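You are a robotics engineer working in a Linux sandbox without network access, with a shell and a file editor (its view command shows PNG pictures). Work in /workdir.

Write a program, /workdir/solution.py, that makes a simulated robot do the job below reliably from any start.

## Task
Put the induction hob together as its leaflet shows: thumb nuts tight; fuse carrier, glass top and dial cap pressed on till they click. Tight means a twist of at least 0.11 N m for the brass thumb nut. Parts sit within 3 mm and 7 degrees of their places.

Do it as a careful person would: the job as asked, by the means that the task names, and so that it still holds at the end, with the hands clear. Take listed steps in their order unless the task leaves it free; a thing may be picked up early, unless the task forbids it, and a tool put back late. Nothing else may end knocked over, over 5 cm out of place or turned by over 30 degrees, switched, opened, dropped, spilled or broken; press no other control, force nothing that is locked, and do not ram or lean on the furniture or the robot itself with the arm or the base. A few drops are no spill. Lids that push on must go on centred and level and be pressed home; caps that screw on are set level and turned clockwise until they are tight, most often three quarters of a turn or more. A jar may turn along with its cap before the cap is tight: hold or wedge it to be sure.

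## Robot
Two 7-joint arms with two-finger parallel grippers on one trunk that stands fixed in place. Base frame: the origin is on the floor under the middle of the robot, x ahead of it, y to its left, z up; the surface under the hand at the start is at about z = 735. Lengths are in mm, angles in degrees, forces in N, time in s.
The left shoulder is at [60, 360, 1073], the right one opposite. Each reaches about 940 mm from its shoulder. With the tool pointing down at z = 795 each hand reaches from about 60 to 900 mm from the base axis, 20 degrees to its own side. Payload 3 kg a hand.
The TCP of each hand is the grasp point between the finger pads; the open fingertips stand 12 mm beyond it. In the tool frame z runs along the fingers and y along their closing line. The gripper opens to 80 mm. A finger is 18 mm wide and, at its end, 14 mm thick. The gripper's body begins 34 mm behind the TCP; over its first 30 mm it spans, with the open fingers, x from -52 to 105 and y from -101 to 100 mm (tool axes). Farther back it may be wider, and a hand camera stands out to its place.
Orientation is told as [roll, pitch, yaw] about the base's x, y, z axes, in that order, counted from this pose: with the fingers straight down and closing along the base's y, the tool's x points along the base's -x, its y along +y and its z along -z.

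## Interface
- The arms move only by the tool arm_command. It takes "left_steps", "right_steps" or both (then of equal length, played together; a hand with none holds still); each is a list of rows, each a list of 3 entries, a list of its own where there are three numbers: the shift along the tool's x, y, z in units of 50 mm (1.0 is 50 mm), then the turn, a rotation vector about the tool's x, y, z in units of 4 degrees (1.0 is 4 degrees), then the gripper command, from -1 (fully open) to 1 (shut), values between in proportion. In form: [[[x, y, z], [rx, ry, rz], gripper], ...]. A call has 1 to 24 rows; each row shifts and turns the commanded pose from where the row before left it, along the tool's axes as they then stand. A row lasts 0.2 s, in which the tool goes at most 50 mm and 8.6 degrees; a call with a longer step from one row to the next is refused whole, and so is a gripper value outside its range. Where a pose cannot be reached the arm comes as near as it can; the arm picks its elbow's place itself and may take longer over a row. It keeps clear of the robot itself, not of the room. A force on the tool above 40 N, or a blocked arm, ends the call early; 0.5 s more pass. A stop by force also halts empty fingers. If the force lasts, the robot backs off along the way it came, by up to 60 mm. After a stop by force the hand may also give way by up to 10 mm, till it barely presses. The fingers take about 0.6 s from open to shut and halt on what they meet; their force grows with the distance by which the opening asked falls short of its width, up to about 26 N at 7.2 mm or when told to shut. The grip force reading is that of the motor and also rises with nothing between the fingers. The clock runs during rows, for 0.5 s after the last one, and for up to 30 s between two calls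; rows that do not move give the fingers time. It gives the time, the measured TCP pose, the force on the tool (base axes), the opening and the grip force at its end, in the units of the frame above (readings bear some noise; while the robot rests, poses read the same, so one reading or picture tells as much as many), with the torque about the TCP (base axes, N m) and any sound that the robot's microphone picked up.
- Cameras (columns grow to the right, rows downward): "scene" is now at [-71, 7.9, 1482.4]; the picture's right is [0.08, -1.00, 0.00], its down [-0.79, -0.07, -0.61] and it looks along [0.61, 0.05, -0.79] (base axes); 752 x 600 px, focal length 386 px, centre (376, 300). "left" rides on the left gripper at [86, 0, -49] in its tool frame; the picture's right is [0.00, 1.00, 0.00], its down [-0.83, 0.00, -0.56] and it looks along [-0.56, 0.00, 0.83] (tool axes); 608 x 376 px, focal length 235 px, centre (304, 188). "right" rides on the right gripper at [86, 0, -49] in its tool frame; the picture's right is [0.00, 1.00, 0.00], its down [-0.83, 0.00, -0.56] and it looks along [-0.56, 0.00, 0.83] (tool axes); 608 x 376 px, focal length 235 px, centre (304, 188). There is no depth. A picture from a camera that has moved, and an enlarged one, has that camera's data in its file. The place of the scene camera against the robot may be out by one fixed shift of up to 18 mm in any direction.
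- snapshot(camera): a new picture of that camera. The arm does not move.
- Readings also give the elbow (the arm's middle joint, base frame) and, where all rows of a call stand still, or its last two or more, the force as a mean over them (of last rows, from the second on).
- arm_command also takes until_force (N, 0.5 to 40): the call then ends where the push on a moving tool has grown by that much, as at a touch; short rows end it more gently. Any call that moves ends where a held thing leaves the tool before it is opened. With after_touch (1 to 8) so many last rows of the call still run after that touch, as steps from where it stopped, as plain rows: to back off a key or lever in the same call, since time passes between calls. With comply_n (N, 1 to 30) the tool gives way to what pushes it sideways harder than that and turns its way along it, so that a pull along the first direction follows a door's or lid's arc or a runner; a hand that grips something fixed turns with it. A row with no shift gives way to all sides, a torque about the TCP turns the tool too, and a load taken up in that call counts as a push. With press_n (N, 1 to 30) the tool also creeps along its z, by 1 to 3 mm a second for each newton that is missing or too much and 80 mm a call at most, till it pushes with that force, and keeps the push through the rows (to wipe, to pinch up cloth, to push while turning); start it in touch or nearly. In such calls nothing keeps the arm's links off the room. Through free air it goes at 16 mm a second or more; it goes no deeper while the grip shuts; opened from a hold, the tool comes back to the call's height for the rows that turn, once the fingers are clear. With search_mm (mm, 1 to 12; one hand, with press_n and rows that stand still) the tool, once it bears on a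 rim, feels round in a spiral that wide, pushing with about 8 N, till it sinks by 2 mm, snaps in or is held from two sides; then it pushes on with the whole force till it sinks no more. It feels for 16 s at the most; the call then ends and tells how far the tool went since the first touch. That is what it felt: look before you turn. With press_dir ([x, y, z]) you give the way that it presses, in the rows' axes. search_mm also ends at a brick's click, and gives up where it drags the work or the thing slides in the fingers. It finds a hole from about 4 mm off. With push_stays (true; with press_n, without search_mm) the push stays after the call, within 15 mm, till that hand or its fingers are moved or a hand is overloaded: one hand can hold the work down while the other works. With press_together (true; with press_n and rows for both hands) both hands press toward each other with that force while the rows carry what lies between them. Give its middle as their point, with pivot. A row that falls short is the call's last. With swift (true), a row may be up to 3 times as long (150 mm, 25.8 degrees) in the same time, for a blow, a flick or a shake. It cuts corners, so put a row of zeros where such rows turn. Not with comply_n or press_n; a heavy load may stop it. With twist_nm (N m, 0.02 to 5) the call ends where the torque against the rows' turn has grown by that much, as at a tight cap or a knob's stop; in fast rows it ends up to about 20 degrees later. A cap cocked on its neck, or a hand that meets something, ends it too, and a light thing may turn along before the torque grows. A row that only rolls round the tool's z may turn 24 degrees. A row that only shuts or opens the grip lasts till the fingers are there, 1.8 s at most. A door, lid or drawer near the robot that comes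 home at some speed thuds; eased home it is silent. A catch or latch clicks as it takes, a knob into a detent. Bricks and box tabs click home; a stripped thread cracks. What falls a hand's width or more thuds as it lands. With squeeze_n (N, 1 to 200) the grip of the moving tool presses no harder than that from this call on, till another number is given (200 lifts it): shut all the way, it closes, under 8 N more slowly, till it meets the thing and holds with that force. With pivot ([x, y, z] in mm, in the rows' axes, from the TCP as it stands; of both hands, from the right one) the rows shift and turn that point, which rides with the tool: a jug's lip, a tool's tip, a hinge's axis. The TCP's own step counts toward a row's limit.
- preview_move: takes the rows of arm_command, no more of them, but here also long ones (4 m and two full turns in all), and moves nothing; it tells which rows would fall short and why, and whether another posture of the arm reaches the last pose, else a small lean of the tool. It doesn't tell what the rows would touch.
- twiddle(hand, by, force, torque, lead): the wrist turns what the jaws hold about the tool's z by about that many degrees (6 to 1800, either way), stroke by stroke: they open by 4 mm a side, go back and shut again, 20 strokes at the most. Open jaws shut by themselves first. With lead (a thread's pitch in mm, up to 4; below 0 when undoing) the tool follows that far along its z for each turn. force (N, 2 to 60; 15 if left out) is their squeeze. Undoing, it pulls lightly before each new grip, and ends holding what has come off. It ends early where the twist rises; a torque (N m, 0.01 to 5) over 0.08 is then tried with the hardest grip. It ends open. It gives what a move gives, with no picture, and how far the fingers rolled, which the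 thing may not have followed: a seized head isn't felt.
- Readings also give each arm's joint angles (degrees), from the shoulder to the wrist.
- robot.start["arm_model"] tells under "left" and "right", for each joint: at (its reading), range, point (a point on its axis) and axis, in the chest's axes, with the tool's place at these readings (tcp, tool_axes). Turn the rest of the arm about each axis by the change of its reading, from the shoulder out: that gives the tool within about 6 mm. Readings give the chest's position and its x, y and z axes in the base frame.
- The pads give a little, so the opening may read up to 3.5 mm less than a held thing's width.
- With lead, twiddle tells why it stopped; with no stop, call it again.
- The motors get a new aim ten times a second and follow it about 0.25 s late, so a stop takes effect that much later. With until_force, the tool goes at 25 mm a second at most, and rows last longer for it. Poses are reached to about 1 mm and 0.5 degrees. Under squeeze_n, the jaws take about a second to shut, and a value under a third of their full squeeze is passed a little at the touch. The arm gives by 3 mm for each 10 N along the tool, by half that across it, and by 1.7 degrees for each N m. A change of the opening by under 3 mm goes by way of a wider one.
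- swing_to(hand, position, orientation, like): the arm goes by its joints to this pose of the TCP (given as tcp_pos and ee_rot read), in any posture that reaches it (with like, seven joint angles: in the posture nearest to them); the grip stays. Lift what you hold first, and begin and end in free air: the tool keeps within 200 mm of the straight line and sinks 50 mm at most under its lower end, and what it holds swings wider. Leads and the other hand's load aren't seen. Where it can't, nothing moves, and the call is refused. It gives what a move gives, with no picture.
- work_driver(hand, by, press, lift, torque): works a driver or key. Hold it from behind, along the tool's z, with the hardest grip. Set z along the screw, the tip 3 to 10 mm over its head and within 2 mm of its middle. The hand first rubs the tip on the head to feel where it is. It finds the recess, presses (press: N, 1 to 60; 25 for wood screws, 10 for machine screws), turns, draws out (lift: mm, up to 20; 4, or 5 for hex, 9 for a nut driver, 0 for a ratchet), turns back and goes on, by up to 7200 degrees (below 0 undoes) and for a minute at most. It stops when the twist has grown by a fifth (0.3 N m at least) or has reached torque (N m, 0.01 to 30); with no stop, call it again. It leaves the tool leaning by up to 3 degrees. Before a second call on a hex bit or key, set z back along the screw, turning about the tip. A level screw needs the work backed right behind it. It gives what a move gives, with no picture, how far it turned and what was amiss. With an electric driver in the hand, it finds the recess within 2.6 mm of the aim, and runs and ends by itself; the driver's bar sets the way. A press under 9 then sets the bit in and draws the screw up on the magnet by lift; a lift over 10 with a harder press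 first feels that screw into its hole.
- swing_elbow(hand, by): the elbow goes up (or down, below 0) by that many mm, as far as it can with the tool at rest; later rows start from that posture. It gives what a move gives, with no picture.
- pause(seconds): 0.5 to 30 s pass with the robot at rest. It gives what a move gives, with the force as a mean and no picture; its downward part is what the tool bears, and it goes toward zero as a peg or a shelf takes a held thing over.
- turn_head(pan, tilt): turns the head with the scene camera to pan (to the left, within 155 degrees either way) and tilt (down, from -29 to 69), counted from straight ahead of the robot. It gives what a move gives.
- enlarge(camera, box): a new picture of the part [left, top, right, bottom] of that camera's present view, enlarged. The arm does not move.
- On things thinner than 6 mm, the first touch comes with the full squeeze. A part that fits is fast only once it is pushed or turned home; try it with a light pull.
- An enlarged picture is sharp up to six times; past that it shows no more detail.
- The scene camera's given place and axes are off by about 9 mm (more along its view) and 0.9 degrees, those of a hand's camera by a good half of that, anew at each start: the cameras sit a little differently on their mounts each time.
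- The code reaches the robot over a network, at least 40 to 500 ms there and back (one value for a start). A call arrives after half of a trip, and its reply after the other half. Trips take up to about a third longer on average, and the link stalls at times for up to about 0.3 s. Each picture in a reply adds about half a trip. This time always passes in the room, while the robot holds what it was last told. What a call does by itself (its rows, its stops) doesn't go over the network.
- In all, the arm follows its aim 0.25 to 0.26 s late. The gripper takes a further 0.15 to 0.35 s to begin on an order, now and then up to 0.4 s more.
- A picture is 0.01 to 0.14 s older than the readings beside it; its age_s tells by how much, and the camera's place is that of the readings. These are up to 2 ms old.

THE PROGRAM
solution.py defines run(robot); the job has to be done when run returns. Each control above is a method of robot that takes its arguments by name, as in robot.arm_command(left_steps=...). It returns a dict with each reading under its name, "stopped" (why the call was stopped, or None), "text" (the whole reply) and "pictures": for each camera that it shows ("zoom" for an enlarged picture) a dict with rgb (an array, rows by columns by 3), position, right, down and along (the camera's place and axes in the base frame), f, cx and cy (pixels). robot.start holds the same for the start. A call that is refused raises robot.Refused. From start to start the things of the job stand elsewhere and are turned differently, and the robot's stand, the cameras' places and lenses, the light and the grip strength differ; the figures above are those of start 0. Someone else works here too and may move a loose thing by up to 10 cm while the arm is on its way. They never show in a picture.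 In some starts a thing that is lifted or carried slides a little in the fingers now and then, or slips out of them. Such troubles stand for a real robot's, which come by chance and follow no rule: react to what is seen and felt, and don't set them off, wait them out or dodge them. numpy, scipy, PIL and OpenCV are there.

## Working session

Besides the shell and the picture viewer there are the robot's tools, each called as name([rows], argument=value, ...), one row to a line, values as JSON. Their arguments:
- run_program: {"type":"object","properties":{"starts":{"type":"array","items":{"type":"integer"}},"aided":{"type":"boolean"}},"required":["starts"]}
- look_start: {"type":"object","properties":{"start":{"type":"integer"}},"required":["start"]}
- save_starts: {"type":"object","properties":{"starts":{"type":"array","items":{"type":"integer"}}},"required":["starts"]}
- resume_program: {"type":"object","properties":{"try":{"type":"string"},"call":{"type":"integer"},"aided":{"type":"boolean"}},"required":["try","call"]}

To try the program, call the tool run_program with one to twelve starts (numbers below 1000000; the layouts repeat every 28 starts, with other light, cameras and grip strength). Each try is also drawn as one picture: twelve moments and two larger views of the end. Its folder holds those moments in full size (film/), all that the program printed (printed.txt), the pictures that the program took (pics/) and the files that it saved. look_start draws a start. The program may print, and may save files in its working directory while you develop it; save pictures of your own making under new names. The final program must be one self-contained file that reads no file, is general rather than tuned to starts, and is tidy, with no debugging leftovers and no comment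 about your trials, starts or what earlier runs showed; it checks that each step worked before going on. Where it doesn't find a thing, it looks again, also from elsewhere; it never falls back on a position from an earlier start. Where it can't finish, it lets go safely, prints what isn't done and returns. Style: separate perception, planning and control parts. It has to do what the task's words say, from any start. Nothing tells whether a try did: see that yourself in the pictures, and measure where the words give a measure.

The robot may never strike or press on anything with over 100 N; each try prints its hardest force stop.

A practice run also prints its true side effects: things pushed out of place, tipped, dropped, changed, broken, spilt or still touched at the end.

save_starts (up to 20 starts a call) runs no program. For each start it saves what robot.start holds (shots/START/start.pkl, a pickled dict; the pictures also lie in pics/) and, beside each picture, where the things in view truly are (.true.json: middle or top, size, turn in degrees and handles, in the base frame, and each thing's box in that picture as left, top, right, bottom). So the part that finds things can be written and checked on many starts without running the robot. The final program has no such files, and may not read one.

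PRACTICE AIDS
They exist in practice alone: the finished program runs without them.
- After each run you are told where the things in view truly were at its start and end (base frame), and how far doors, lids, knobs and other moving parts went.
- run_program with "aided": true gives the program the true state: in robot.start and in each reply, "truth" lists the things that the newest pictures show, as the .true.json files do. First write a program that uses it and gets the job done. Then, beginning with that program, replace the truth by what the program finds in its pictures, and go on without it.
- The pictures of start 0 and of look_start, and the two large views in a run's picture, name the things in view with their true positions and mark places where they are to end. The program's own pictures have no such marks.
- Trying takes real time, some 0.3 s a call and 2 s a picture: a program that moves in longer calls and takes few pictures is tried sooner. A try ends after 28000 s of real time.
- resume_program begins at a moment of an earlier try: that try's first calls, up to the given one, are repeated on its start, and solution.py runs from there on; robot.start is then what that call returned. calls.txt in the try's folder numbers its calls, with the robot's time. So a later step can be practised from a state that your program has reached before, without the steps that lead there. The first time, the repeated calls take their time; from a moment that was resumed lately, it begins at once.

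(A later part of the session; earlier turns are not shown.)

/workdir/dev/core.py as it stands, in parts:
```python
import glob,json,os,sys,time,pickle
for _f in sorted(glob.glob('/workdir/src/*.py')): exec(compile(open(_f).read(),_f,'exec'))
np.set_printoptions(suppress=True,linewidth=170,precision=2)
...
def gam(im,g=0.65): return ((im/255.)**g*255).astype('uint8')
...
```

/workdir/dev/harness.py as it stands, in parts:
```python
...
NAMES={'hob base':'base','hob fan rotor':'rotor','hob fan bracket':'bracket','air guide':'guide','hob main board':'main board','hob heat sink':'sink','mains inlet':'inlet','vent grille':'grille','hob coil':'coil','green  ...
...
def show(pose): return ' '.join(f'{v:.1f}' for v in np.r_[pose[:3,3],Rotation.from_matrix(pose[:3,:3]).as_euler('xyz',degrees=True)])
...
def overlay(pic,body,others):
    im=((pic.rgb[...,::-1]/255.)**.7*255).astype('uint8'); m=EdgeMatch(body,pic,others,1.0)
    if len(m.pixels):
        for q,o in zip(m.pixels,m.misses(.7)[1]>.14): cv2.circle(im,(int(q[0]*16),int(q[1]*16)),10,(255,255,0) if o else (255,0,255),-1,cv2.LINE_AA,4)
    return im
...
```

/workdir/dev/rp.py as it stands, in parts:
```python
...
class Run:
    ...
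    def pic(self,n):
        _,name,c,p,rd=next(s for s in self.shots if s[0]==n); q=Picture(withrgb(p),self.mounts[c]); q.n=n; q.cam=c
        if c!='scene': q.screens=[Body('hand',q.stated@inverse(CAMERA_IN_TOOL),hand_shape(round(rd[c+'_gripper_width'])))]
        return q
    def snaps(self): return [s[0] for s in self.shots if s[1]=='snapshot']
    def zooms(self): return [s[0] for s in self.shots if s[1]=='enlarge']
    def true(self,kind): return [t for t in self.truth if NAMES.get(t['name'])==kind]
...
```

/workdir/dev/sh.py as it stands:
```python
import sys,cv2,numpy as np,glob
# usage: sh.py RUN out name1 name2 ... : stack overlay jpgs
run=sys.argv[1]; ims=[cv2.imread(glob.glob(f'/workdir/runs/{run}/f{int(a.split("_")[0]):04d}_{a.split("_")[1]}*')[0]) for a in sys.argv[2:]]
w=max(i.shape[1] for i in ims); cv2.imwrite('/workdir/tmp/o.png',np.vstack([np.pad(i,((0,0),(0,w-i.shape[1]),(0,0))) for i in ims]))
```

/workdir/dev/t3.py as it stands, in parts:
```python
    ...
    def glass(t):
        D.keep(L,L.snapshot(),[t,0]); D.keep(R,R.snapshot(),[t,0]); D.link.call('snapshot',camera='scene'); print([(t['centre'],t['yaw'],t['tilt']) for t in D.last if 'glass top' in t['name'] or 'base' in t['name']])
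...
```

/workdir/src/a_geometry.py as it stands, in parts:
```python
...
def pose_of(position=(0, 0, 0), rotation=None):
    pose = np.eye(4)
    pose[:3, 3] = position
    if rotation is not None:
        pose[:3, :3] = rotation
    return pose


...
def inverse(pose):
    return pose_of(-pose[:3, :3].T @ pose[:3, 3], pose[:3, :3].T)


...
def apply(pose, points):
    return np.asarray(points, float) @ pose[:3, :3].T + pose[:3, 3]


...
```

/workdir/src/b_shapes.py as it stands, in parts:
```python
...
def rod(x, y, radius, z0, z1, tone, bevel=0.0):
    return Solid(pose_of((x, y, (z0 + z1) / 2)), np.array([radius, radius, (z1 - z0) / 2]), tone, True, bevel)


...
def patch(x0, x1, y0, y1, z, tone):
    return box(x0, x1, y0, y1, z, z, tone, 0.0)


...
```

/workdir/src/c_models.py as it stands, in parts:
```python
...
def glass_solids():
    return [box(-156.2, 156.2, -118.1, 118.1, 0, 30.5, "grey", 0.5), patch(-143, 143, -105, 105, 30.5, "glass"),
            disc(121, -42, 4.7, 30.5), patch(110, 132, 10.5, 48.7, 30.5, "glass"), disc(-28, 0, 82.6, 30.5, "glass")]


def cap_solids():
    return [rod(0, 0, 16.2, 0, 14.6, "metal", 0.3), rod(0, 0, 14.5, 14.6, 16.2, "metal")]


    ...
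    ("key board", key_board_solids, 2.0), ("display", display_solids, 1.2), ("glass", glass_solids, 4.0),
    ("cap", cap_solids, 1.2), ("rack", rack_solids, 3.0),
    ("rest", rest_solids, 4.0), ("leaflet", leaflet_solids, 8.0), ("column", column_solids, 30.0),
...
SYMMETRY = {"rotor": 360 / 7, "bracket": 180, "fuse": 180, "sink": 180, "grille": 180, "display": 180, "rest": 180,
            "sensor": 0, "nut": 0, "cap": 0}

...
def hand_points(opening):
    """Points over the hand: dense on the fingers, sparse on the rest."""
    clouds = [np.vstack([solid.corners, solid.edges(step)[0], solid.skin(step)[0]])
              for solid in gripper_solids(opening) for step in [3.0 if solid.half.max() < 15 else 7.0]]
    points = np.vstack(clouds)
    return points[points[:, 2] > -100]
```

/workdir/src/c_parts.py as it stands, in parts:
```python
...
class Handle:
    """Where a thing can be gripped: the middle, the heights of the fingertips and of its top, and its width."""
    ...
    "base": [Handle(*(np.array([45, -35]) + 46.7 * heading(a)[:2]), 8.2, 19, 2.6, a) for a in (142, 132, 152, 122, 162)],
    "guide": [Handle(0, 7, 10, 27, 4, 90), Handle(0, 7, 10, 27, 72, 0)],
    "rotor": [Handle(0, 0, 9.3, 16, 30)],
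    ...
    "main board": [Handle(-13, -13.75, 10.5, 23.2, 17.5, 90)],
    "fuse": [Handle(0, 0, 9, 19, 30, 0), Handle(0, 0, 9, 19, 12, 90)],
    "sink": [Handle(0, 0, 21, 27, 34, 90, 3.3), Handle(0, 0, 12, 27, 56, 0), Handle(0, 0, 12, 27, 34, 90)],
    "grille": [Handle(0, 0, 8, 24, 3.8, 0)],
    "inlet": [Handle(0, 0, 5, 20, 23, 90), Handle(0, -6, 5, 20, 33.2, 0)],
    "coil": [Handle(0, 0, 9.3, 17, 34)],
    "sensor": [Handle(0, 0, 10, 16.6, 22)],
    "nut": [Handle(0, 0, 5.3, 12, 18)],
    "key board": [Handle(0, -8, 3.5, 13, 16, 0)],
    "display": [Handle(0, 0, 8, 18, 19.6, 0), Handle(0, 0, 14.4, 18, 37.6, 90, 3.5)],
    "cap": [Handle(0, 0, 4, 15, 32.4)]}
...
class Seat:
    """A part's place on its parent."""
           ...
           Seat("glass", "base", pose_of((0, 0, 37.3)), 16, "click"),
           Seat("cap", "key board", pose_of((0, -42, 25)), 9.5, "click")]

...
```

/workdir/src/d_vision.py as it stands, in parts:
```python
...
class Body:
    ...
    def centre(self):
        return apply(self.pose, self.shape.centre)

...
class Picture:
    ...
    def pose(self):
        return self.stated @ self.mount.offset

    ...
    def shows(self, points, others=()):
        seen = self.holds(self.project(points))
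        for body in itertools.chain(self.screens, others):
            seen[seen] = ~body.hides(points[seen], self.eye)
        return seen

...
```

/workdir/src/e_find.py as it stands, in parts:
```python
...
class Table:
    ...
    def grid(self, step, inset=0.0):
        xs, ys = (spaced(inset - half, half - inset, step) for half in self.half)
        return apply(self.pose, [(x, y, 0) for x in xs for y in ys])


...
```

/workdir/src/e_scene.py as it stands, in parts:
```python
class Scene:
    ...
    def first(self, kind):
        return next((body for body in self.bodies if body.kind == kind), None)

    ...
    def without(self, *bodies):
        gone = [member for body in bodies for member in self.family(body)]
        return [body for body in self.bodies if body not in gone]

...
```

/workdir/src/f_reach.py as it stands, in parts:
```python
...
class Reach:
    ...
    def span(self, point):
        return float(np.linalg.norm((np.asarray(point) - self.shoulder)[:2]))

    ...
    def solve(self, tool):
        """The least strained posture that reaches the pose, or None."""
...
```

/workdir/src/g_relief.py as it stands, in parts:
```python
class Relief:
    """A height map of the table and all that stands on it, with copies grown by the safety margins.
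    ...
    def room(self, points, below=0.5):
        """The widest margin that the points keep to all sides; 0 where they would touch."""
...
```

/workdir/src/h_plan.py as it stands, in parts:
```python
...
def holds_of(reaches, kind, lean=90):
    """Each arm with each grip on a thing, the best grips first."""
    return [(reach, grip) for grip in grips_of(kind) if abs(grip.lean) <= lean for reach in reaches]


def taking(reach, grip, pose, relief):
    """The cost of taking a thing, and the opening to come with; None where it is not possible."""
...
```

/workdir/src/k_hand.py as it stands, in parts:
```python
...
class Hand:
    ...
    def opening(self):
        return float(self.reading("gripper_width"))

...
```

```bash
cd /workdir; sed -n 112,330p src/e_find.py
```

```text
        fill(image, pixels - 0.5 * unit(pixels - pixels.mean(0)), LABELS[tone])
    return image


class Evidence:
    """What the colours of one picture say, given the table and the bodies that are already known."""

    def __init__(self, picture, table, known=()):
        self.picture = picture
        self.hidden = cv2.dilate(paint(np.zeros(picture.rgb.shape[:2], np.uint8), picture, picture.screens),
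                                 np.ones((7, 7))) > 0
        self.on_table = area_of(picture, table.outline(-3)) & ~self.hidden
        bare = self.on_table & (paint(np.zeros(self.hidden.shape, np.uint8), picture, known) == 0)
        colour = table_colour(picture, bare)
        if colour is not None and (bare.mean() > 0.1 or picture.mount.table is None):
            picture.mount.table = colour
        self.colour = colours(picture.rgb) - (picture.mount.table if picture.mount.table is not None else (0, 0, 5))
        plain = cv2.morphologyEx(np.uint8((likeness(self.colour, "table") > 0.6) & self.on_table), cv2.MORPH_OPEN, np.ones((5, 5)))
        border = self.on_table & ~area_of(picture, table.outline(-25))
        if plain.any():
            fill(plain, np.argwhere(plain)[:, ::-1], 1)
        self.on_table &= ~border | (plain > 0)
        self.explain(known)

    def explain(self, known):
        labels = paint(np.zeros(self.hidden.shape, np.uint8), self.picture, known)
        explained = np.where(self.on_table | (labels > 0), 0, 0.6).astype(np.float32)
        for tone, label in LABELS.items():
            near = cv2.dilate((labels == label).astype(np.uint8), np.ones((3, 3))) > 0
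            if near.any():
                explained = np.maximum(explained, near * likeness(self.colour, tone if tone in TONES else "dark"))
        self.odd, self.layers = np.where(self.hidden, 0, 1 - explained), {}

    def layer(self, tone, shrink=1):
        """For each pixel: how much better a thing of this tone would explain it; for no tone, how odd it is."""
        if (tone, shrink) not in self.layers:
            if shrink > 1:
                layer = cv2.blur(self.layer(tone), (shrink, shrink))[::shrink, ::shrink].copy()
            elif tone is None:
                layer = self.odd
            else:
                like = likeness(self.colour, tone)
                layer = np.where(self.hidden, 0, like * self.odd - (1 - like) * (1 - 0.8 * self.odd))
            self.layers[tone, shrink] = layer
        return self.layers[tone, shrink]

    def size(self, shape, point):
        """About how many pixels a shape spans at a point."""
        depth = max(apply(inverse(self.picture.pose), point)[2], 20)
        return np.sqrt(np.prod((shape.high - shape.low)[:2])) * self.picture.focal / depth

    def match(self, bodies, reach):
        """Slides each silhouette by up to a share of its radius: its best score, at most 1, and the body there."""
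        shape, middle = bodies[0].shape, self.picture.project(bodies[0].centre)
        size = self.size(shape, bodies[0].centre)
        shrink = int(np.ceil(size / 30))
        reach = int(reach * shape.radius / np.sqrt(np.prod((shape.high - shape.low)[:2])) * size / shrink) + 1
        hulls = self.picture.project(np.vstack([apply(body.pose, shape.hull) for body in bodies]))
        side = fft.next_fast_len(int(2 * (min(np.abs(hulls - middle).max() / shrink, 80) + reach + 4)), real=True)
        corner = np.round(middle / shrink - side / 2)
        window = np.float32([[1, 0, -corner[0]], [0, 1, -corner[1]]])
        spectra = fft.rfft2([cv2.warpAffine(self.layer(tone, shrink), window, (side, side), flags=cv2.INTER_NEAREST)
                             for tone in [None, *shape.tones]])
        found = []
        for body in bodies:
            labels = paint(np.zeros((side, side), np.uint8), self.picture, [body], corner, shrink)
            inside = np.sign(labels)
            ring = cv2.dilate(inside, np.ones((7, 7))) - cv2.dilate(inside, np.ones((3, 3)))
            weights = np.float32([ring * (-0.5 * inside.sum() / max(ring.sum(), 1)), *(labels == LABELS[t] for t in shape.tones)])
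            scores = fft.irfft2((spectra * fft.rfft2(weights).conj()).sum(0), (side, side)) / max(inside.sum(), 1)
            _, score, _, at = cv2.minMaxLoc(np.roll(scores, (reach, reach), (0, 1))[:2 * reach + 1, :2 * reach + 1])
            moved = self.picture.on_plane(middle + shrink * np.subtract(at, reach), body.centre[2])
            found.append((score, Body(body.kind, shifted(body.pose, moved - self.picture.on_plane(middle, body.centre[2])))))
        return found

    def spots(self, shape, z):
        """Points at the height z near which the colours suit the shape, each with its promise."""
        size = self.size(shape, self.picture.on_plane(np.array(self.hidden.shape[::-1]) / 2, z))
        shrink = int(np.ceil(size / 16))
        suits = np.max([self.layer(tone, shrink) for tone in shape.tones], axis=0).clip(0)
        suits = cv2.GaussianBlur(suits, (0, 0), size / shrink / 3) - 0.6 * cv2.GaussianBlur(suits, (0, 0), size / shrink)
        suits *= cv2.dilate(np.uint8(self.on_table), np.ones((9, 9)))[::shrink, ::shrink]
        peaks = np.argwhere((suits > 0.1) & (suits == cv2.dilate(suits, np.ones((11, 11)))))
        return [(suits[row, column], self.picture.on_plane((shrink * column, shrink * row), z)) for row, column in peaks]

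    def clarity(self, points, known):
        """How well the picture shows the points: unhidden, large, and from above."""
        way = self.picture.eye - points.mean(0)
        sharp = min(3.0, self.picture.focal / np.linalg.norm(way))
        return self.picture.shows(points, known).mean() ** 2 * unit(way)[2] ** 2 * sharp ** 0.5


def resting(kind, attitude, spot, yaw):
    """The pose of a thing that lies in the given attitude with its middle over the spot."""
    shape, rotation = SHAPES[kind], turn("z", yaw) @ attitude
    middle = rotation @ shape.centre
    return pose_of(spot - np.array([middle[0], middle[1], (shape.hull @ rotation[2]).min()]), rotation)


def guesses(kind, evidences, known, floor, attitudes):
    """Scored bodies whose silhouettes suit the pictures; floor gives the height on which a thing lies at a point."""
    shape, spots, found = SHAPES[kind], [], []
    for evidence in evidences:
        for promise, spot in evidence.spots(shape, floor(None) + shape.centre[2]):
            spot = evidence.picture.on_plane(evidence.picture.project(spot), floor(spot) + shape.centre[2])
            round_it = spot + [0.7 * shape.radius * heading(angle) + shape.centre[2] * UP for angle in range(0, 360, 45)]
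            spots.append((promise * evidence.clarity(round_it, known), evidence, spot - shape.centre[2] * UP))
    taken = []
    for promise, evidence, spot in sorted(spots, key=lambda item: -item[0]):
        repeats = sum(np.linalg.norm(spot - other) < shape.radius for other in taken)
        if repeats > 1 or len(taken) > 1200 / max(shape.radius, 70) or promise < 0.02:
            continue
        taken.append(spot)
        tried = evidence.match([Body(kind, resting(kind, attitude, spot, yaw))
                                for attitude in attitudes for yaw in yaws(kind, attitude)], 0.9)
        best = max(score for score, _ in tried)
        found += [item for item in tried if item[0] > max(0.12, best - 0.1)]
    return found


def yaws(kind, attitude):
    period = SYMMETRY.get(kind, 360) if abs(attitude[2, 2]) > 0.99 else 360
    shape = SHAPES[kind]
    slender = np.divide(*np.sort((shape.high - shape.low)[:2]))
    return spaced(0, period, np.clip(min(600 / shape.radius, 36 * slender), 5.5, 20))


def distinct(scored, most):
    """The best of the scored bodies, without near repeats."""
    kept = []
    for _, body in sorted(scored, key=lambda item: -item[0]):
        if len(kept) < most and not any(alike(body, other, 0.4 * body.shape.radius, 25) for other in kept):
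            kept.append(body)
    return kept


def alike(one, other, near, turned):
    if np.linalg.norm(one.centre - other.centre) > near or one.pose[:3, 2] @ other.pose[:3, 2] < 0.97:
        return False
    period = SYMMETRY.get(one.kind, 360)
    return period == 0 or abs(wrap(yaw_of(inverse(one.pose) @ other.pose), period)) < turned


def merit(body, evidences, known):
    """Fits a guessed body to the pictures that show it best, and rates it from 0 to 1."""
    points = body.cloud[::len(body.shape.cloud) // 40]
    ranked = sorted(((evidence.clarity(points, known), k) for k, evidence in enumerate(evidences)), reverse=True)
    chosen = [evidences[k] for value, k in ranked[:2] if value >= 0.5 * ranked[0][0]]
    span = np.clip(body.shape.radius / 10, 3, 16)
    borne = fit({body: LYING}, [e.picture for e in chosen], known, np.geomspace(span, 1, 3 + int(span / 6)))[body].borne
    return max(0.0, np.mean([evidence.match([body], 0)[0][0] for evidence in chosen])) ** 0.5 * borne


def overlap(one, other):
    """The share of one body that lies in the other."""
    if np.linalg.norm(one.centre - other.centre) > one.shape.radius + other.shape.radius:
        return 0.0
    return float((other.shape.gap(apply(inverse(other.pose) @ one.pose, one.shape.skin[::3])) < 1.0).mean())


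def recognise(wanted, evidences, known, floor, attitudes=attitudes, least=0.3):
    """Finds as many of the wanted kinds as the pictures show, the surest first: {body: merit}."""
    for evidence in evidences:
        evidence.explain(known)
    rated = []
    for kind in set(wanted):
        scored = guesses(kind, evidences, known, floor, attitudes(kind))
        rated += [(merit(body, evidences, known), body) for body in distinct(scored, 3 + 2 * wanted.count(kind))]
        for evidence in evidences:
            evidence.layers.clear()
    found = {}
    for rating, body in sorted(rated, key=lambda item: -item[0] * item[1].shape.radius ** 0.15):
        free = all(max(overlap(body, other), overlap(other, body)) < 0.2 for other in found)
        if rating > least and free and [b.kind for b in found].count(body.kind) < wanted.count(body.kind):
            found[body] = rating
    return found


def find_leaflet(evidences, table):
    """Places the leaflet so that all views see print on it, and some view sees past its rim."""
    sheet, foot = (solid.pose for solid in SHAPES["leaflet"].solids)

    def probes(out):
        rim = [apply(sheet, [(x, 0, -149 - out) for x in spaced(-210, 210, 50)])]
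        for side in (210 + out, -210 - out):
            rim += [apply(sheet, [(side, 0, z) for z in (-130, -90, -40, 30)]), apply(foot, [(side, y, 0) for y in (-60, 0, 60)])]
        return np.maximum(np.vstack(rim), (-np.inf, -np.inf, 0))

    def solidity(points):
        value = np.full(points.shape[:-1], 2.0, np.float32)
        for evidence in evidences:
            layer = np.where(evidence.hidden, 2, evidence.layer("print"))
            value = np.minimum(value, sample(layer, evidence.picture.project(points), 2))
        return np.where(value > 1, 0, value)

    spots, angles = table.grid(24, 80), np.arange(0, 360, 7.5)
    for margin in (22, 10, 5):
        scores = [solidity(spots[:, None] + probes(-margin) @ turn("z", yaw).T).mean(1)
                  - 0.5 * solidity(spots[:, None] + probes(margin) @ turn("z", yaw).T).mean(1) for yaw in angles]
        row, column = np.unravel_index(np.argmax(scores), np.shape(scores))
        spot, yaw, steps = spots[column], angles[row], np.linspace(-1.2, 1.2, 9) * margin
        spots, angles = spot + [(x, y, 0) for x in steps for y in steps], yaw + steps / 3
    return Body("leaflet", flat_pose(*spot, yaw)) if np.max(scores) > 0.5 else None


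def odd_spots(evidences, table, known, step=3):
    """Places over the table where every view shows something that the known bodies do not explain."""
    xs, ys = (np.arange(8 - half, half - 8, step) for half in table.half)
    points = apply(table.pose, np.stack(np.meshgrid(ys, (5.0, 12.0, 20.0), xs), -1)[..., [2, 0, 1]])
    least = np.full(points.shape[:3], 2.0, np.float32)
    for evidence in evidences:
        evidence.explain(known)
        covered = evidence.hidden | (paint(np.zeros(evidence.hidden.shape, np.uint8), evidence.picture, known) > 0)
        layer = np.where(covered, 2, evidence.layer(None))
        least = np.minimum(least, [sample(layer, pixels, 2) for pixels in evidence.picture.project(points)])
    mask = cv2.morphologyEx(np.uint8(((least > 0.7) & (least <= 1)).any(0)), cv2.MORPH_OPEN, np.ones((2, 2)))
    _, labels, stats, _ = cv2.connectedComponentsWithStats(mask)
    areas = stats[1:, cv2.CC_STAT_AREA] * step ** 2
    return [points[0][labels == k + 1].mean(0) for k in np.argsort(-areas) if areas[k] > 130]
```

```bash
cd /workdir; cat > tmp/a.py <<'E'
exec(open('/workdir/dev/rp.py').read())
R=Run('022_start10','s_clear.json'); G=inverse(R.scene.first('glass').pose)
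print([(NAMES.get(t['name']),t['centre'],apply(G,t['centre']).round()[:2]) for t in R.truth if NAMES.get(t['name']) in('display','inlet','sink','rack')])
print([(b.kind,b.centre.round()) for b in R.scene.bodies if b.kind in('display','inlet','sink','rack')])
cv2.imwrite('tmp/o.png',grid([gam(R.pic(n).rgb[...,::-1]) for n in(84,164,168,171)],2))
E
python3 tmp/a.py
```

```text
[('sink', [728.0, 80.0, 749.0], array([-91., 233.])), ('display', [633.0, 81.0, 748.0], array([-23., 166.])), ('inlet', [393.0, 106.0, 745.0], array([132., -19.]))]
[('rack', array([634.,  82., 740.])), ('sink', array([727.,  83., 748.])), ('inlet', array([394., 107., 746.]))]
```

View /workdir/tmp/o.png

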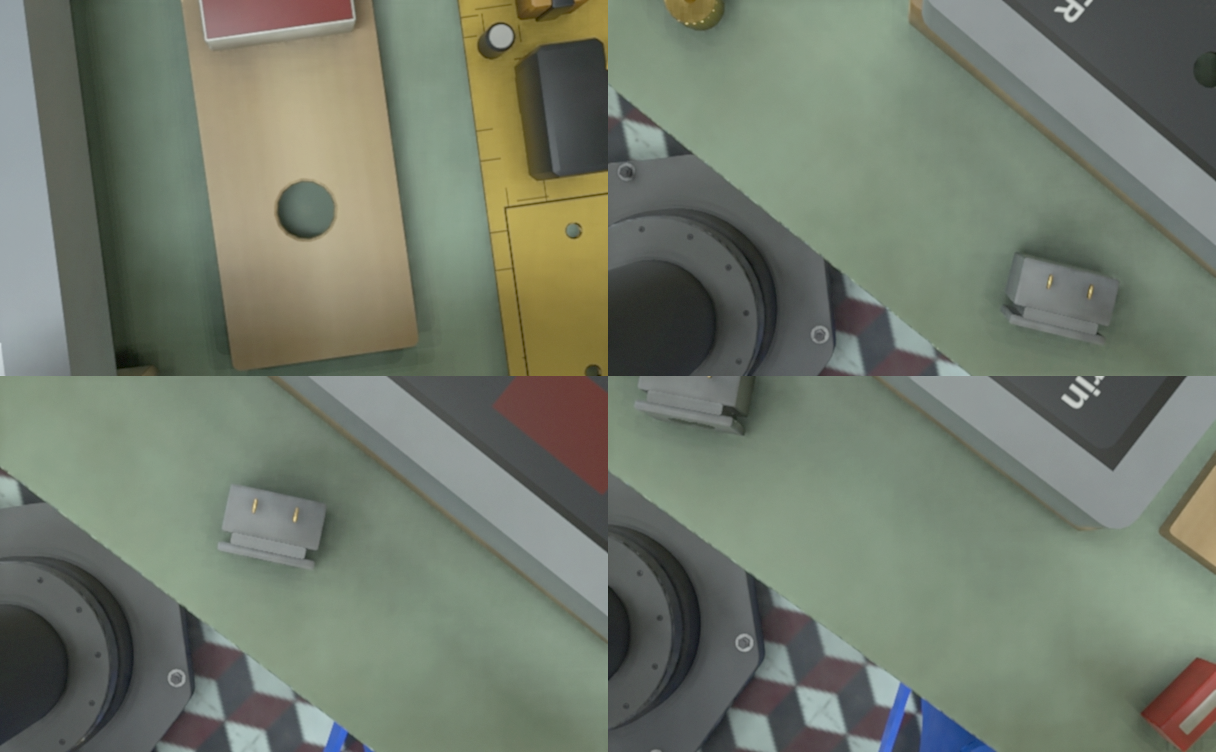

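```bash
cd /workdir; cat > tmp/a.py <<'E'
exec(open('/workdir/dev/rp.py').read())
ims=[]
for run in('022_start10','022_start4'):
    R=Run(run,'s_04fuse.json'); sc=R.scene; sink=sc.first('sink'); print(show(sink.pose),[show(b.pose) for b in sc.bodies if b.kind=='rack'],R.true('sink')[-1])
    best=sorted(((p.focal/np.linalg.norm(p.eye-sink.centre),p.n,p) for p in map(R.pic,[n for n in R.snaps()+R.zooms() if n<240]) if p.shows(sink.cloud).mean()>.9),key=lambda t:-t[0])
    for _,n,p in best[:2]: ims.append(overlay(p,[sink]+[b for b in sc.bodies if b.kind=='rack'],380,110))
    rel=Relief(sc.table,sc.without(sink))
    for reach,g in holds_of(R.reaches,'sink')[:400]:
        if g.lean==0: print(reach.sign,g.handle.width,g.handle.tips,round(reach.span(sink.centre)),rel.room(apply(sink.pose@g.entry,hand_points(round(g.opening(3))))),reach.solve(sink.pose@g.entry) is not None,end=' | ')
    print(sum(bool(taking(*h,sink.pose,rel)) for h in holds_of(R.reaches,'sink')))
cv2.imwrite('tmp/o.png',grid(ims,4))
E
python3 tmp/a.py
```

```text
[724.48  86.79 735.68  20.     0.    27.37] [array([ 633.67,   81.59,  735.05,   -0.  ,    0.  , -134.98])] {'name': 'hob heat sink', 'centre': [728.0, 80.0, 749.0], 'size': [56.0, 34.0, 27.0], 'yaw': -154.0, 'tilt': 0, 'foot_top_z': [735.0, 762.0]}
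-1 34 21 722 14 True | 1 34 21 800 14 True | -1 34 21 722 14 True | 1 34 21 800 14 True | -1 56 12 722 14 True | 1 56 12 800 14 True | -1 56 12 722 14 True | 1 56 12 800 14 True | -1 34 12 722 0 True | 1 34 12 800 0 True | -1 34 12 722 0 True | 1 34 12 800 0 True | 29
[670.69  -7.48 738.71  20.     0.    41.49] [array([ 631.83,  -60.54,  735.09,   -0.  ,   -0.  , -135.06])] {'name': 'hob heat sink', 'centre': [677.0, -16.0, 753.0], 'size': [56.0, 34.0, 27.0], 'yaw': -135.0, 'tilt': 0, 'foot_top_z': [739.0, 767.0]}
-1 34 21 717 0 True | 1 34 21 706 0 True | -1 34 21 717 0 True | 1 34 21 706 0 True | -1 56 12 717 14 True | 1 56 12 706 14 True | -1 56 12 717 14 True | 1 56 12 706 14 True | -1 34 12 717 0 True | 1 34 12 706 0 True | -1 34 12 717 0 True | 1 34 12 706 0 True | 10
```

View /workdir/tmp/o.png

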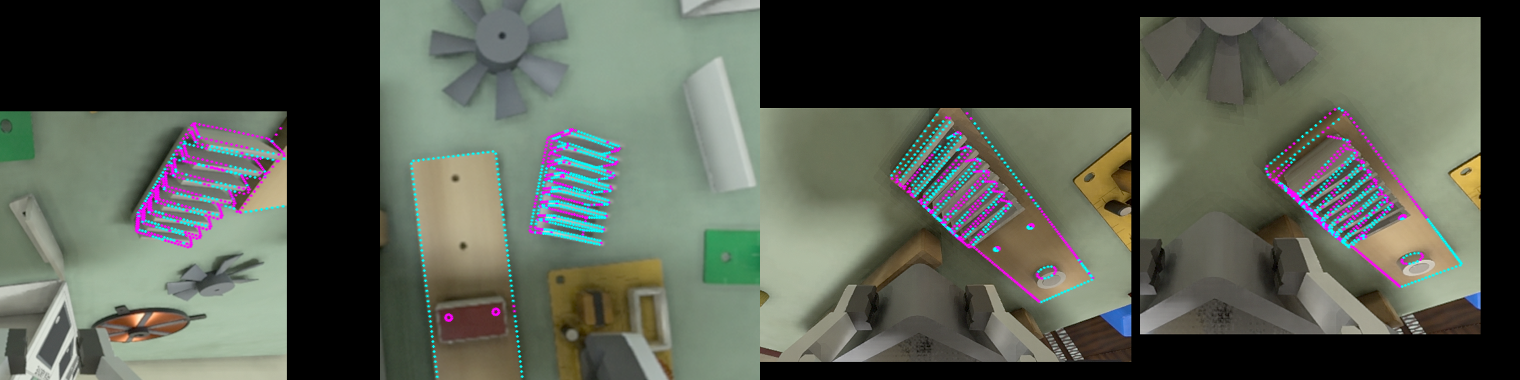

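```bash
cd /workdir; cat > dev/rd.py <<'E'
import json,sys
# usage: rd.py RUN from to [side]: readings of the moving hand
run,a,b=sys.argv[1],int(sys.argv[2]),int(sys.argv[3])
for l in open(f'/workdir/runs/{run}/replies.jsonl'):
    n,k,r=json.loads(l)
    if a<=r['n']<=b and 'left_tcp_pos' in r:
        for s in('left','right'):
            if s+'_steps' in k or k.get('hand')==s:
                print(r['n'],r['clock'],s[0],len(k.get(s+'_steps',[])),r[s+'_tcp_pos'],r[s+'_ee_rot'],'F',r[s+'_force'],'T',r[s+'_wrist_torque'],'w',r[s+'_gripper_width'],r[s+'_grasp_force'],*([r[s+'_joint angles']] if len(sys.argv)>4 else []),[x[:150] for x in r['text'].split('\n') if x.startswith(('heard','search','felt'))] or '',(r['stopped'] or '')[:60])
E
python3 dev/rd.py 022_start0 991 998; python3 dev/rd.py 022_start4 866 880;  python3 dev/rd.py 022_start4 243 250; python3 dev/sh.py 022_start0 994_base 997_base
```

```text
991 1774.8 r 3 [479.1, 111.8, 852.3] [0.0, 0.3, 130.6] F [-0.1, 0.3, 1.7] T [0.0, 0.07, 0.03] w 46.2 0.0  
992 1776.5 r 1 [478.6, 111.3, 852.4] [0.1, 0.2, 130.6] F [0.2, 0.4, 2.2] T [0.02, -0.01, -0.03] w 33.8 25.7  
993 1777.9 r 4 [478.9, 111.5, 866.2] [-0.3, 0.0, 130.6] F [0.8, -0.7, -10.4] T [0.23, -0.08, -0.01] w 33.6 25.5  
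995 1784.5 r 19 [737.8, -151.9, 875.0] [0.0, 0.3, 132.1] F [-0.3, -0.7, 0.0] T [0.01, -0.01, -0.04] w 20.6 26.0  
996 1785.7 r 3 [738.4, -151.4, 814.4] [0.5, 2.2, 132.4] F [-0.6, -0.5, 0.9] T [0.02, -0.02, 0.01] w 20.6 26.2  
998 1789.7 r 5 [738.5, -150.9, 863.1] [0.6, 2.1, 132.4] F [0.2, -0.4, 0.1] T [-0.02, -0.01, 0.0] w 20.6 26.4  
866 1686.7 l 3 [507.7, 51.2, 852.7] [0.4, -0.4, 163.9] F [0.3, 0.0, -0.3] T [0.02, 0.0, 0.01] w 46.1 0.0  stopped in row 3 (left hand): the force on the tool changed 
867 1688.4 l 1 [508.1, 51.8, 852.4] [0.2, -0.5, 164.0] F [-0.8, 3.6, 0.6] T [0.01, -0.01, -0.02] w 33.7 34.5  
868 1689.9 l 4 [507.7, 50.4, 865.3] [0.0, -0.5, 163.9] F [0.1, 0.2, -11.3] T [0.2, -0.07, -0.02] w 33.7 33.6  
870 1695.7 l 19 [649.4, 313.1, 884.9] [0.3, -0.8, -106.8] F [0.1, -0.2, -11.9] T [0.13, 0.19, 0.0] w 33.7 34.1  
871 1697.0 l 3 [649.6, 310.1, 813.8] [0.7, -3.6, -106.4] F [0.8, -0.2, -10.5] T [0.15, 0.23, 0.0] w 33.7 33.4  
873 1699.7 l 1 [647.3, 311.6, 808.6] [1.6, -7.8, -106.1] F [0.3, -0.1, -11.0] T [0.17, 0.23, -0.01] w 33.7 33.9  
874 1700.5 l 1 [647.6, 312.2, 803.1] [1.7, -7.6, -106.6] F [-0.5, 0.5, -10.1] T [0.05, 0.18, -0.01] w 33.7 33.2  
875 1701.4 l 1 [648.3, 312.2, 801.5] [1.8, -7.5, -106.6] F [0.7, 0.4, -10.3] T [-0.01, 0.16, 0.05] w 33.7 33.8  
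876 1703.6 l 12 [647.7, 312.6, 796.1] [2.1, -7.0, -106.6] F [-1.9, 2.0, -8.2] T [-0.01, -0.06, 0.01] w 33.2 34.2  stopped in row 8 (left hand): the force on the tool changed 
877 1704.8 l 1 [647.9, 312.7, 796.3] [1.6, -7.2, -106.5] F [-0.1, -0.2, -0.4] T [-0.02, 0.0, 0.02] w 39.6 0.0  
878 1706.2 l 4 [647.2, 312.4, 818.4] [1.6, -7.2, -106.5] F [0.5, 0.4, 0.3] T [0.01, -0.03, -0.01] w 39.6 0.1  
879 1707.0 l 1 [646.8, 312.9, 856.2] [1.6, -7.1, -106.5] F [0.4, -0.1, -0.3] T [-0.04, -0.01, -0.02] w 39.6 0.1  
243 440.2 l 16 [713.7, 304.1, 754.1] [-0.4, 0.1, -82.0] F [0.2, 0.1, -0.3] T [0.0, 0.01, 0.0] w 14.6 0.1  stopped in row 16 (left hand): the force on the tool changed
244 441.4 l 1 [713.5, 303.9, 754.2] [0.1, 0.0, -81.5] F [-1.4, -0.6, 0.1] T [0.05, 0.04, 0.31] w 2.8 33.9  
245 442.8 l 4 [713.8, 304.4, 767.9] [0.1, 0.0, -82.0] F [-0.2, 0.0, -6.3] T [-0.03, 0.03, 0.01] w 2.5 34.2  
247 448.3 l 21 [479.6, 32.7, 837.9] [-0.1, -0.2, -83.1] F [-0.6, 0.1, -5.5] T [-0.02, 0.05, -0.03] w 2.5 33.8  
249 449.6 l 1 [480.4, 30.1, 827.6] [0.3, -0.1, -82.5] F [-0.4, -0.7, -5.3] T [0.08, -0.01, -0.04] w 2.5 34.0  
250 450.4 l 1 [480.4, 31.7, 821.4] [0.2, -0.1, -82.6] F [-0.7, -1.0, -4.5] T [0.04, -0.01, 0.0] w 2.5 34.1  
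```

View /workdir/tmp/o.png

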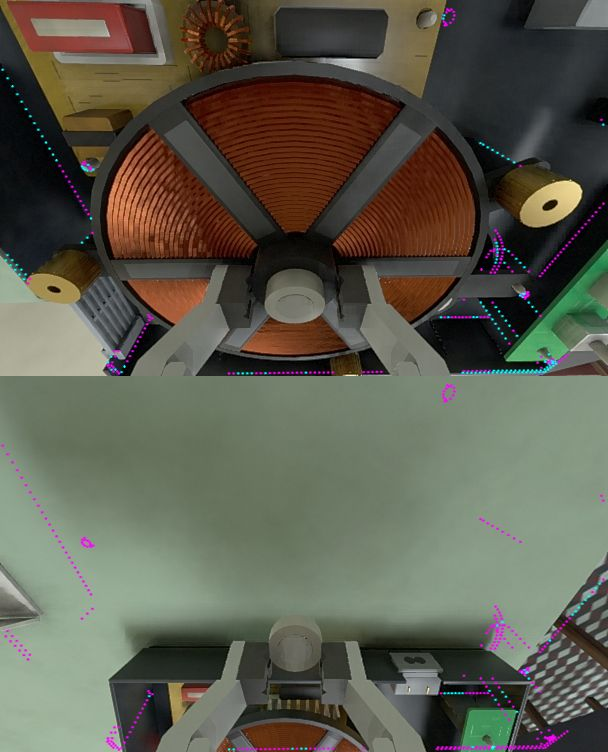

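```bash
cd /workdir; awk '{n=substr($1,2)+0; if(n>=547&&n<=560)print}' runs/022_start10/log.txt | cut -c1-150; python3 dev/rd.py 022_start10 548 552 j;python3 dev/rd.py 022_start10 625 626 j; awk '{n=substr($1,2)+0; if(n>=128&&n<=151)print}' runs/022_start5/log.txt | cut -c1-150; python3 - <<'E'
import cv2,numpy as np,glob
a=cv2.imread('tmp/l2.png'); print(a.shape); b=cv2.imread(glob.glob('runs/022_start5/f0137_nut*')[0]); c=cv2.imread(glob.glob('runs/022_start4/f0941_cap*')[0])
a=cv2.resize(a,None,fx=1216/a.shape[1],fy=1216/a.shape[1],interpolation=cv2.INTER_AREA); a=a[a.shape[0]//2:]
cv2.imwrite('tmp/o.png',np.vstack([a,b,c]))
E
```

```text
[547 822s]   fit base 0.82 d 0.3 -0.2 0.0 0.0 -0.0 -0.0
[547 822s]   fit coil 0.77 d 1.0 -0.2 0.0 -0.2 -0.2 -0.0
[547 822s]   fit sensor 0.99/0.99/0.56 d -0.2 0.6 1.1 0.1 -0.2 0.0
[547 822s] error -> sensor 1.3 mm 0.2 deg vs truth [ 0.5 -0.8  0.8] yaw 0.1 tilt 0
[547 822s] STATE 09sens
[547 822s] mount -> None
[548 826s]   . arm_c r z 857.4 F [-0.7, -0.1, 0.0] w 29.8  stops so far: 1, the hardest at 40 N
[549 827s]   . arm_c r z 821.3 F [0.8, 0.1, 0.5] w 29.8  stops so far: 1, the hardest at 40 N
[551 827s]   fit nut 0.96 d -0.2 -1.3 -0.3 0.0 -0.0 0.0
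[551 827s] TROUBLE the nut can't be gripped @ run:2444 mount:2532 seat:2201 fetch:2103 take:2136
[552 830s]   . arm_c r z 871.5 F [-1.1, 0.7, -0.3] w 29.8  stops so far: 1, the hardest at 40 N
[553 839s]   . arm_c r z 1332.7 F [0.0, -0.5, -0.3] w 79.8  stops so far: 1, the hardest at 40 N
[554 844s]   . arm_c l z 819.7 F [0.0, -0.4, 1.1] w 30.3  stops so far: 1, the hardest at 40 N
[556 844s]   fit nut 0.99 d 0.9 0.3 -0.3 0.0 -0.0 -0.0
[556 844s] grasp nut left lean -10 skew 0 handle 18 open 30 vs truth [ 1.8 -0.8 -0.6] yaw -0.0 tilt 0
[557 846s]   . arm_c l z 768.4 F [0.2, 0.2, -0.7] w 30.3  stops so far: 1, the hardest at 40 N
[558 847s]   . arm_c l z 759.7 F [1.1, 0.4, -0.3] w 30.3  stops so far: 1, the hardest at 40 N
[559 848s]   . arm_c ('until_force', 6) l z 752.8 F [0.8, -0.6, 0.0] w 30.3  stops so far: 1, the hardest at 40 N
[560 849s]   . arm_c l z 752.7 F [0.5, 0.4, 0.7] w 17.1  stops so far: 1, the hardest at 40 N
548 826.2 r 11 [327.7, 254.9, 857.4] [-0.2, 0.2, -30.2] F [-0.7, -0.1, 0.0] T [0.01, 0.0, 0.04] w 29.8 0.1 [61.9, 36.5, 5.1, 98.7, -3.9, 45.2, 99.0]  
549 827.2 r 1 [325.7, 254.2, 821.3] [0.1, -0.1, -29.9] F [0.8, 0.1, 0.5] T [-0.02, -0.01, -0.03] w 29.8 0.1 [62.4, 39.9, 4.6, 98.9, -4.6, 41.2, 99.4]  
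552 829.5 r 5 [325.0, 254.3, 871.5] [0.1, -0.1, -29.9] F [-1.1, 0.7, -0.3] T [0.02, -0.02, -0.01] w 29.8 0.0 [62.2, 34.7, 5.0, 99.5, -4.1, 45.9, 99.1]  
625 1033.5 l 15 [274.1, 226.2, 968.9] [0.0, 0.0, -60.0] F [0.5, -0.4, 0.6] T [0.04, 0.03, -0.01] w 30.4 0.2 [-8.4, -67.1, 49.0, 173.7, 47.3, 71.3, -63.4]  
626 1034.8 l 4 [277.4, 224.9, 894.8] [-0.3, 0.2, -60.1] F [1.5, -0.7, 0.1] T [-0.01, 0.0, 0.02] w 30.4 0.1 [-25.1, -98.7, 84.2, 173.7, 85.0, 99.5, -78.9]  
[130 287s]   fit nut 0.90 d -0.0 0.1 -0.2 0.0 0.0 0.0
[130 287s] grasp nut left lean 0 skew 0 handle 18 open 30 vs truth [ 0.5  0.2 -0.1] yaw -0.0 tilt 0
[133 292s]   . arm_c ('until_force', 6) l z 751.2 F [0.5, -1.3, 0.0] w 30.0 
[137 294s] TROUBLE the nut sits wrongly in the fingers @ put_aside:2114 take:2133 grasp:2154 _logsee:2621 see_load:2170
[137 294s]   held nut 0.00/0.00/0.00/0.00/0.00/0.00/0.00/0.00/0.00 d 0.0 0.0 0.0 0.0 0.0 0.0 w 16.6
[138 298s] set_down nut 531.5 361.4 735.1 0.0 0.0 0.0
[142 306s]   held nut 0.96 d 0.0 0.4 -0.3 -0.1 0.2 0.0 w 16.6
[146 312s]   . arm_c ('until_force', 3) l z 751.0 F [-0.2, 0.6, 1.0] w 16.6 TOUCH
[151 316s]   fit nut 0.97 d -0.4 0.7 -0.3 0.0 0.0 -0.0
[151 316s] shift_glass 62.0
(1016, 1977, 3)
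```

View /workdir/tmp/o.png

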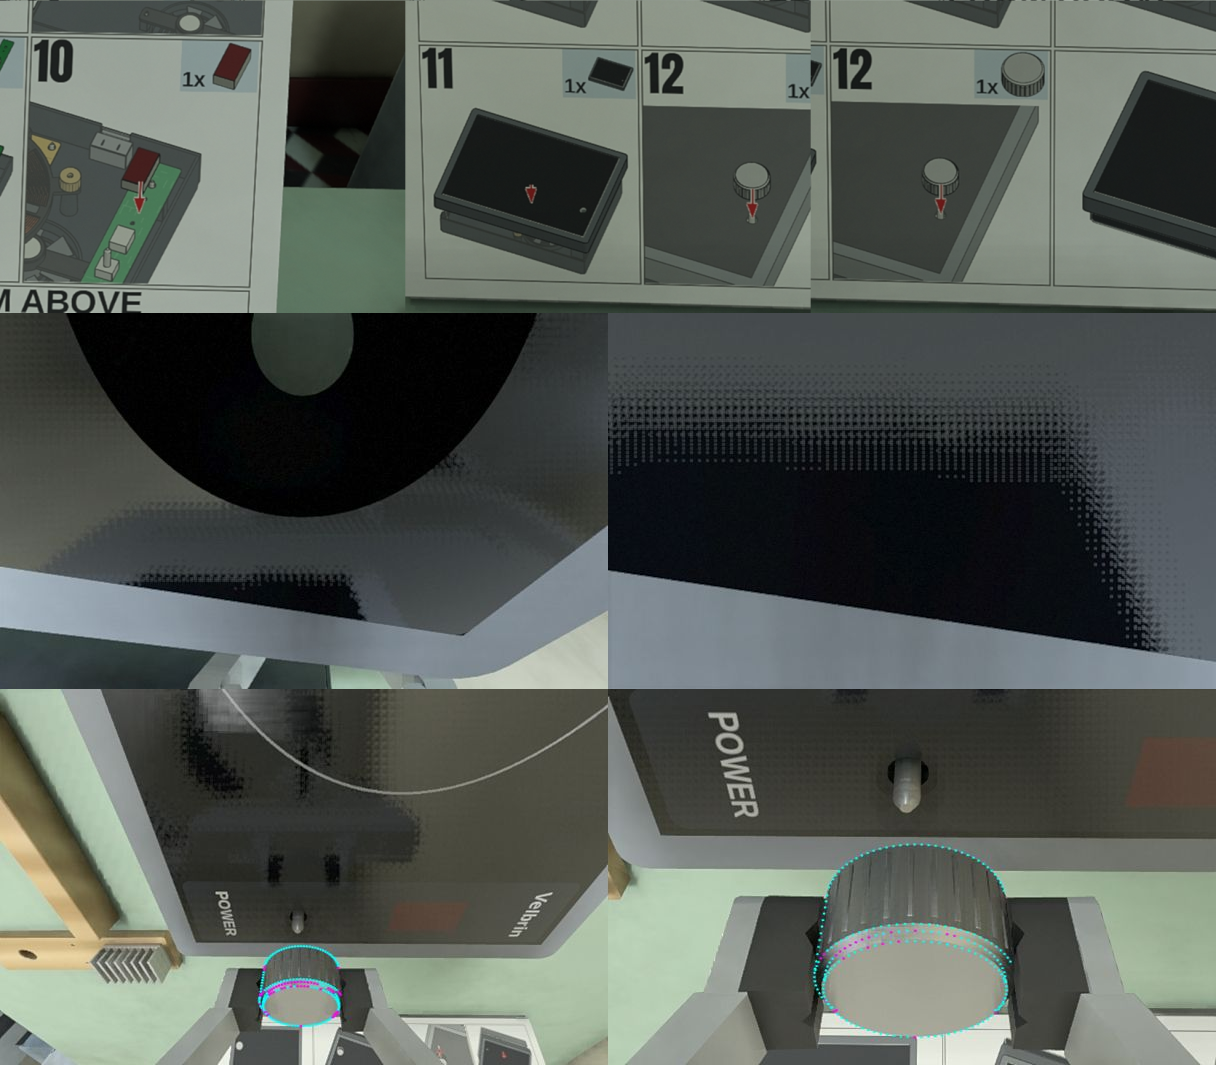

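```bash
cd /workdir
python3 - <<'E'
import re
def sub(f,a,b,n=1):
    s=open('/workdir/src/'+f).read(); assert s.count(a)>=1,(f,a); open('/workdir/src/'+f,'w').write(s.replace(a,b) if n==0 else s.replace(a,b,n))
# models
sub('c_models.py','patch(110, 132, 10.5, 48.7, 30.5, "glass")','patch(110, 132, 10.5, 48.7, 30.5, "red")')
sub('c_models.py','''def cap_solids():''','''def shaft_solids():
    """As much of the dial's shaft as stands out of the glass."""
    return [rod(0, 0, 3, 0, 10.7, "metal", 1.5)]


def cap_solids():''')
sub('c_models.py','("cap", cap_solids, 1.2), ','("shaft", shaft_solids, 0.6), ("cap", cap_solids, 1.2), ')
sub('c_models.py','"sensor": 0, "nut": 0, "cap": 0}','"sensor": 0, "nut": 0, "shaft": 0, "cap": 0}')
sub('c_parts.py','"guide": [Handle(0, 7, 10, 27, 4, 90), Handle(0, 7, 10, 27, 72, 0)],','"guide": [Handle(0, 7, 10, 27, 4, 90), Handle(0, 7, 10, 27, 72, 0), Handle(0, 7, 16, 27, 4, 90)],')
sub('c_parts.py','Handle(0, 0, 9, 19, 12, 90)],','Handle(0, 0, 9, 19, 12, 90), Handle(0, 0, 14.4, 19, 30, 0)],')
sub('c_parts.py','Handle(0, 0, 21, 27, 34, 90, 3.3)','Handle(0, 0, 21, 27, 34, 90, 4.5)')
sub('c_parts.py','"grille": [Handle(0, 0, 8, 24, 3.8, 0)],','"grille": [Handle(0, 0, 8, 24, 3.8, 0), Handle(0, 0, 15, 24, 3.8, 0)],')
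sub('c_parts.py','Handle(0, -6, 5, 20, 33.2, 0)],','Handle(0, -6, 5, 20, 33.2, 0), Handle(0, 0, 14.4, 20, 23, 90),\n              Handle(0, -3.5, 14.4, 20, 33.2, 0)],')
sub('c_parts.py','Handle(0, 0, 5.3, 12, 18)','Handle(0, 0, 6.2, 12, 18)')
sub('c_parts.py','Seat("cap", "key board", pose_of((0, -42, 25)), 9.5, "click")]','Seat("cap", "shaft", pose_of((0, 0, 1.2)), 9.5, "click")]\nSHAFT_ON_GLASS = pose_of((121, -42, 30.5))\nTHREAD_PITCH, TIGHT = 0.7, 0.11')
sub('c_parts.py','Handle(0, 0, 14.4, 18, 37.6, 90, 3.5)],','Handle(0, 0, 14.4, 18, 37.6, 90, 3.5), Handle(0, 0, 14.4, 18, 19.6, 0)],')
E
cat src/e_find.py | sed -n 30,68p
```

```text
# Mean and spread of each tone's log(red / green), log(blue / green) and log(green), less the table's.
TONES = {"table": ((0, 0, -0.15), (0.022, 0.035, 0.45)),
         "dark": ((0.09, 0.15, -1.35), (0.08, 0.10, 0.42)), "glass": ((0.13, 0.15, -0.8), (0.05, 0.07, 0.8)),
         "grey": ((0.09, 0.17, -0.38), (0.035, 0.05, 0.36)), "metal": ((0.14, 0.11, -0.15), (0.04, 0.05, 0.42)),
         "white": ((0.14, 0.10, 0.15), (0.04, 0.05, 0.25)), "print": ((0.15, 0.10, -0.1), (0.05, 0.07, 0.7)),
         "brass": ((0.27, -0.5, -0.25), (0.09, 0.26, 0.45)), "yellow": ((0.31, -0.55, -0.05), (0.06, 0.25, 0.3)),
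         "copper": ((0.9, -0.4, -1.25), (0.28, 0.25, 0.5)), "red": ((0.72, 0.06, -0.8), (0.26, 0.09, 0.45)),
         "green": ((-0.85, -0.43, -0.15), (0.32, 0.15, 0.3)), "wood": ((0.38, -0.22, -0.15), (0.08, 0.12, 0.42))}
LABELS = {tone: index for index, tone in enumerate([*TONES, "hole"])}


def colours(rgb):
    red, green, blue = cv2.split(np.log(cv2.GaussianBlur(rgb, (0, 0), 0.6).astype(np.float32) + 10))
    return cv2.merge([red - green, blue - green, green])


def table_colour(picture, within=None):
    """The colour of the table: the greenest of the large, even areas (within the mask, if one is given)."""
    colour = colours(picture.rgb)
    rough = cv2.morphologyEx(colour, cv2.MORPH_GRADIENT, np.ones((5, 5)))
    even = (rough[..., 2] < 0.15) & (colour[..., 2] > 3.9) & (True if within is None else within)
    values = colour[even]
    if len(values) < 200:
        return None
    counts, *edges = np.histogram2d(values[:, 0], values[:, 1], 100, [(-0.5, 0.5)] * 2)
    counts = ndimage.gaussian_filter(counts, 1.2)
    peaks = np.argwhere((counts == ndimage.maximum_filter(counts, 7)) & (counts > 0.04 * counts.max()))
    hue = min(edges[0][peaks] + 0.005, key=lambda peak: peak[0] + 0.3 * peak[1])
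    return np.median(values[np.abs(values[:, :2] - hue).max(1) < 0.03], axis=0)


def likeness(colour, tone):
    """From 0 to 1: how well each pixel, less the table's colour, suits the tone."""
    mean, spread = (np.float32(v) for v in TONES[tone])
    off = (colour - mean) / spread
    return 1 / (1 + (np.einsum("ijk,ijk->ij", off, off) / 7) ** 2)
```

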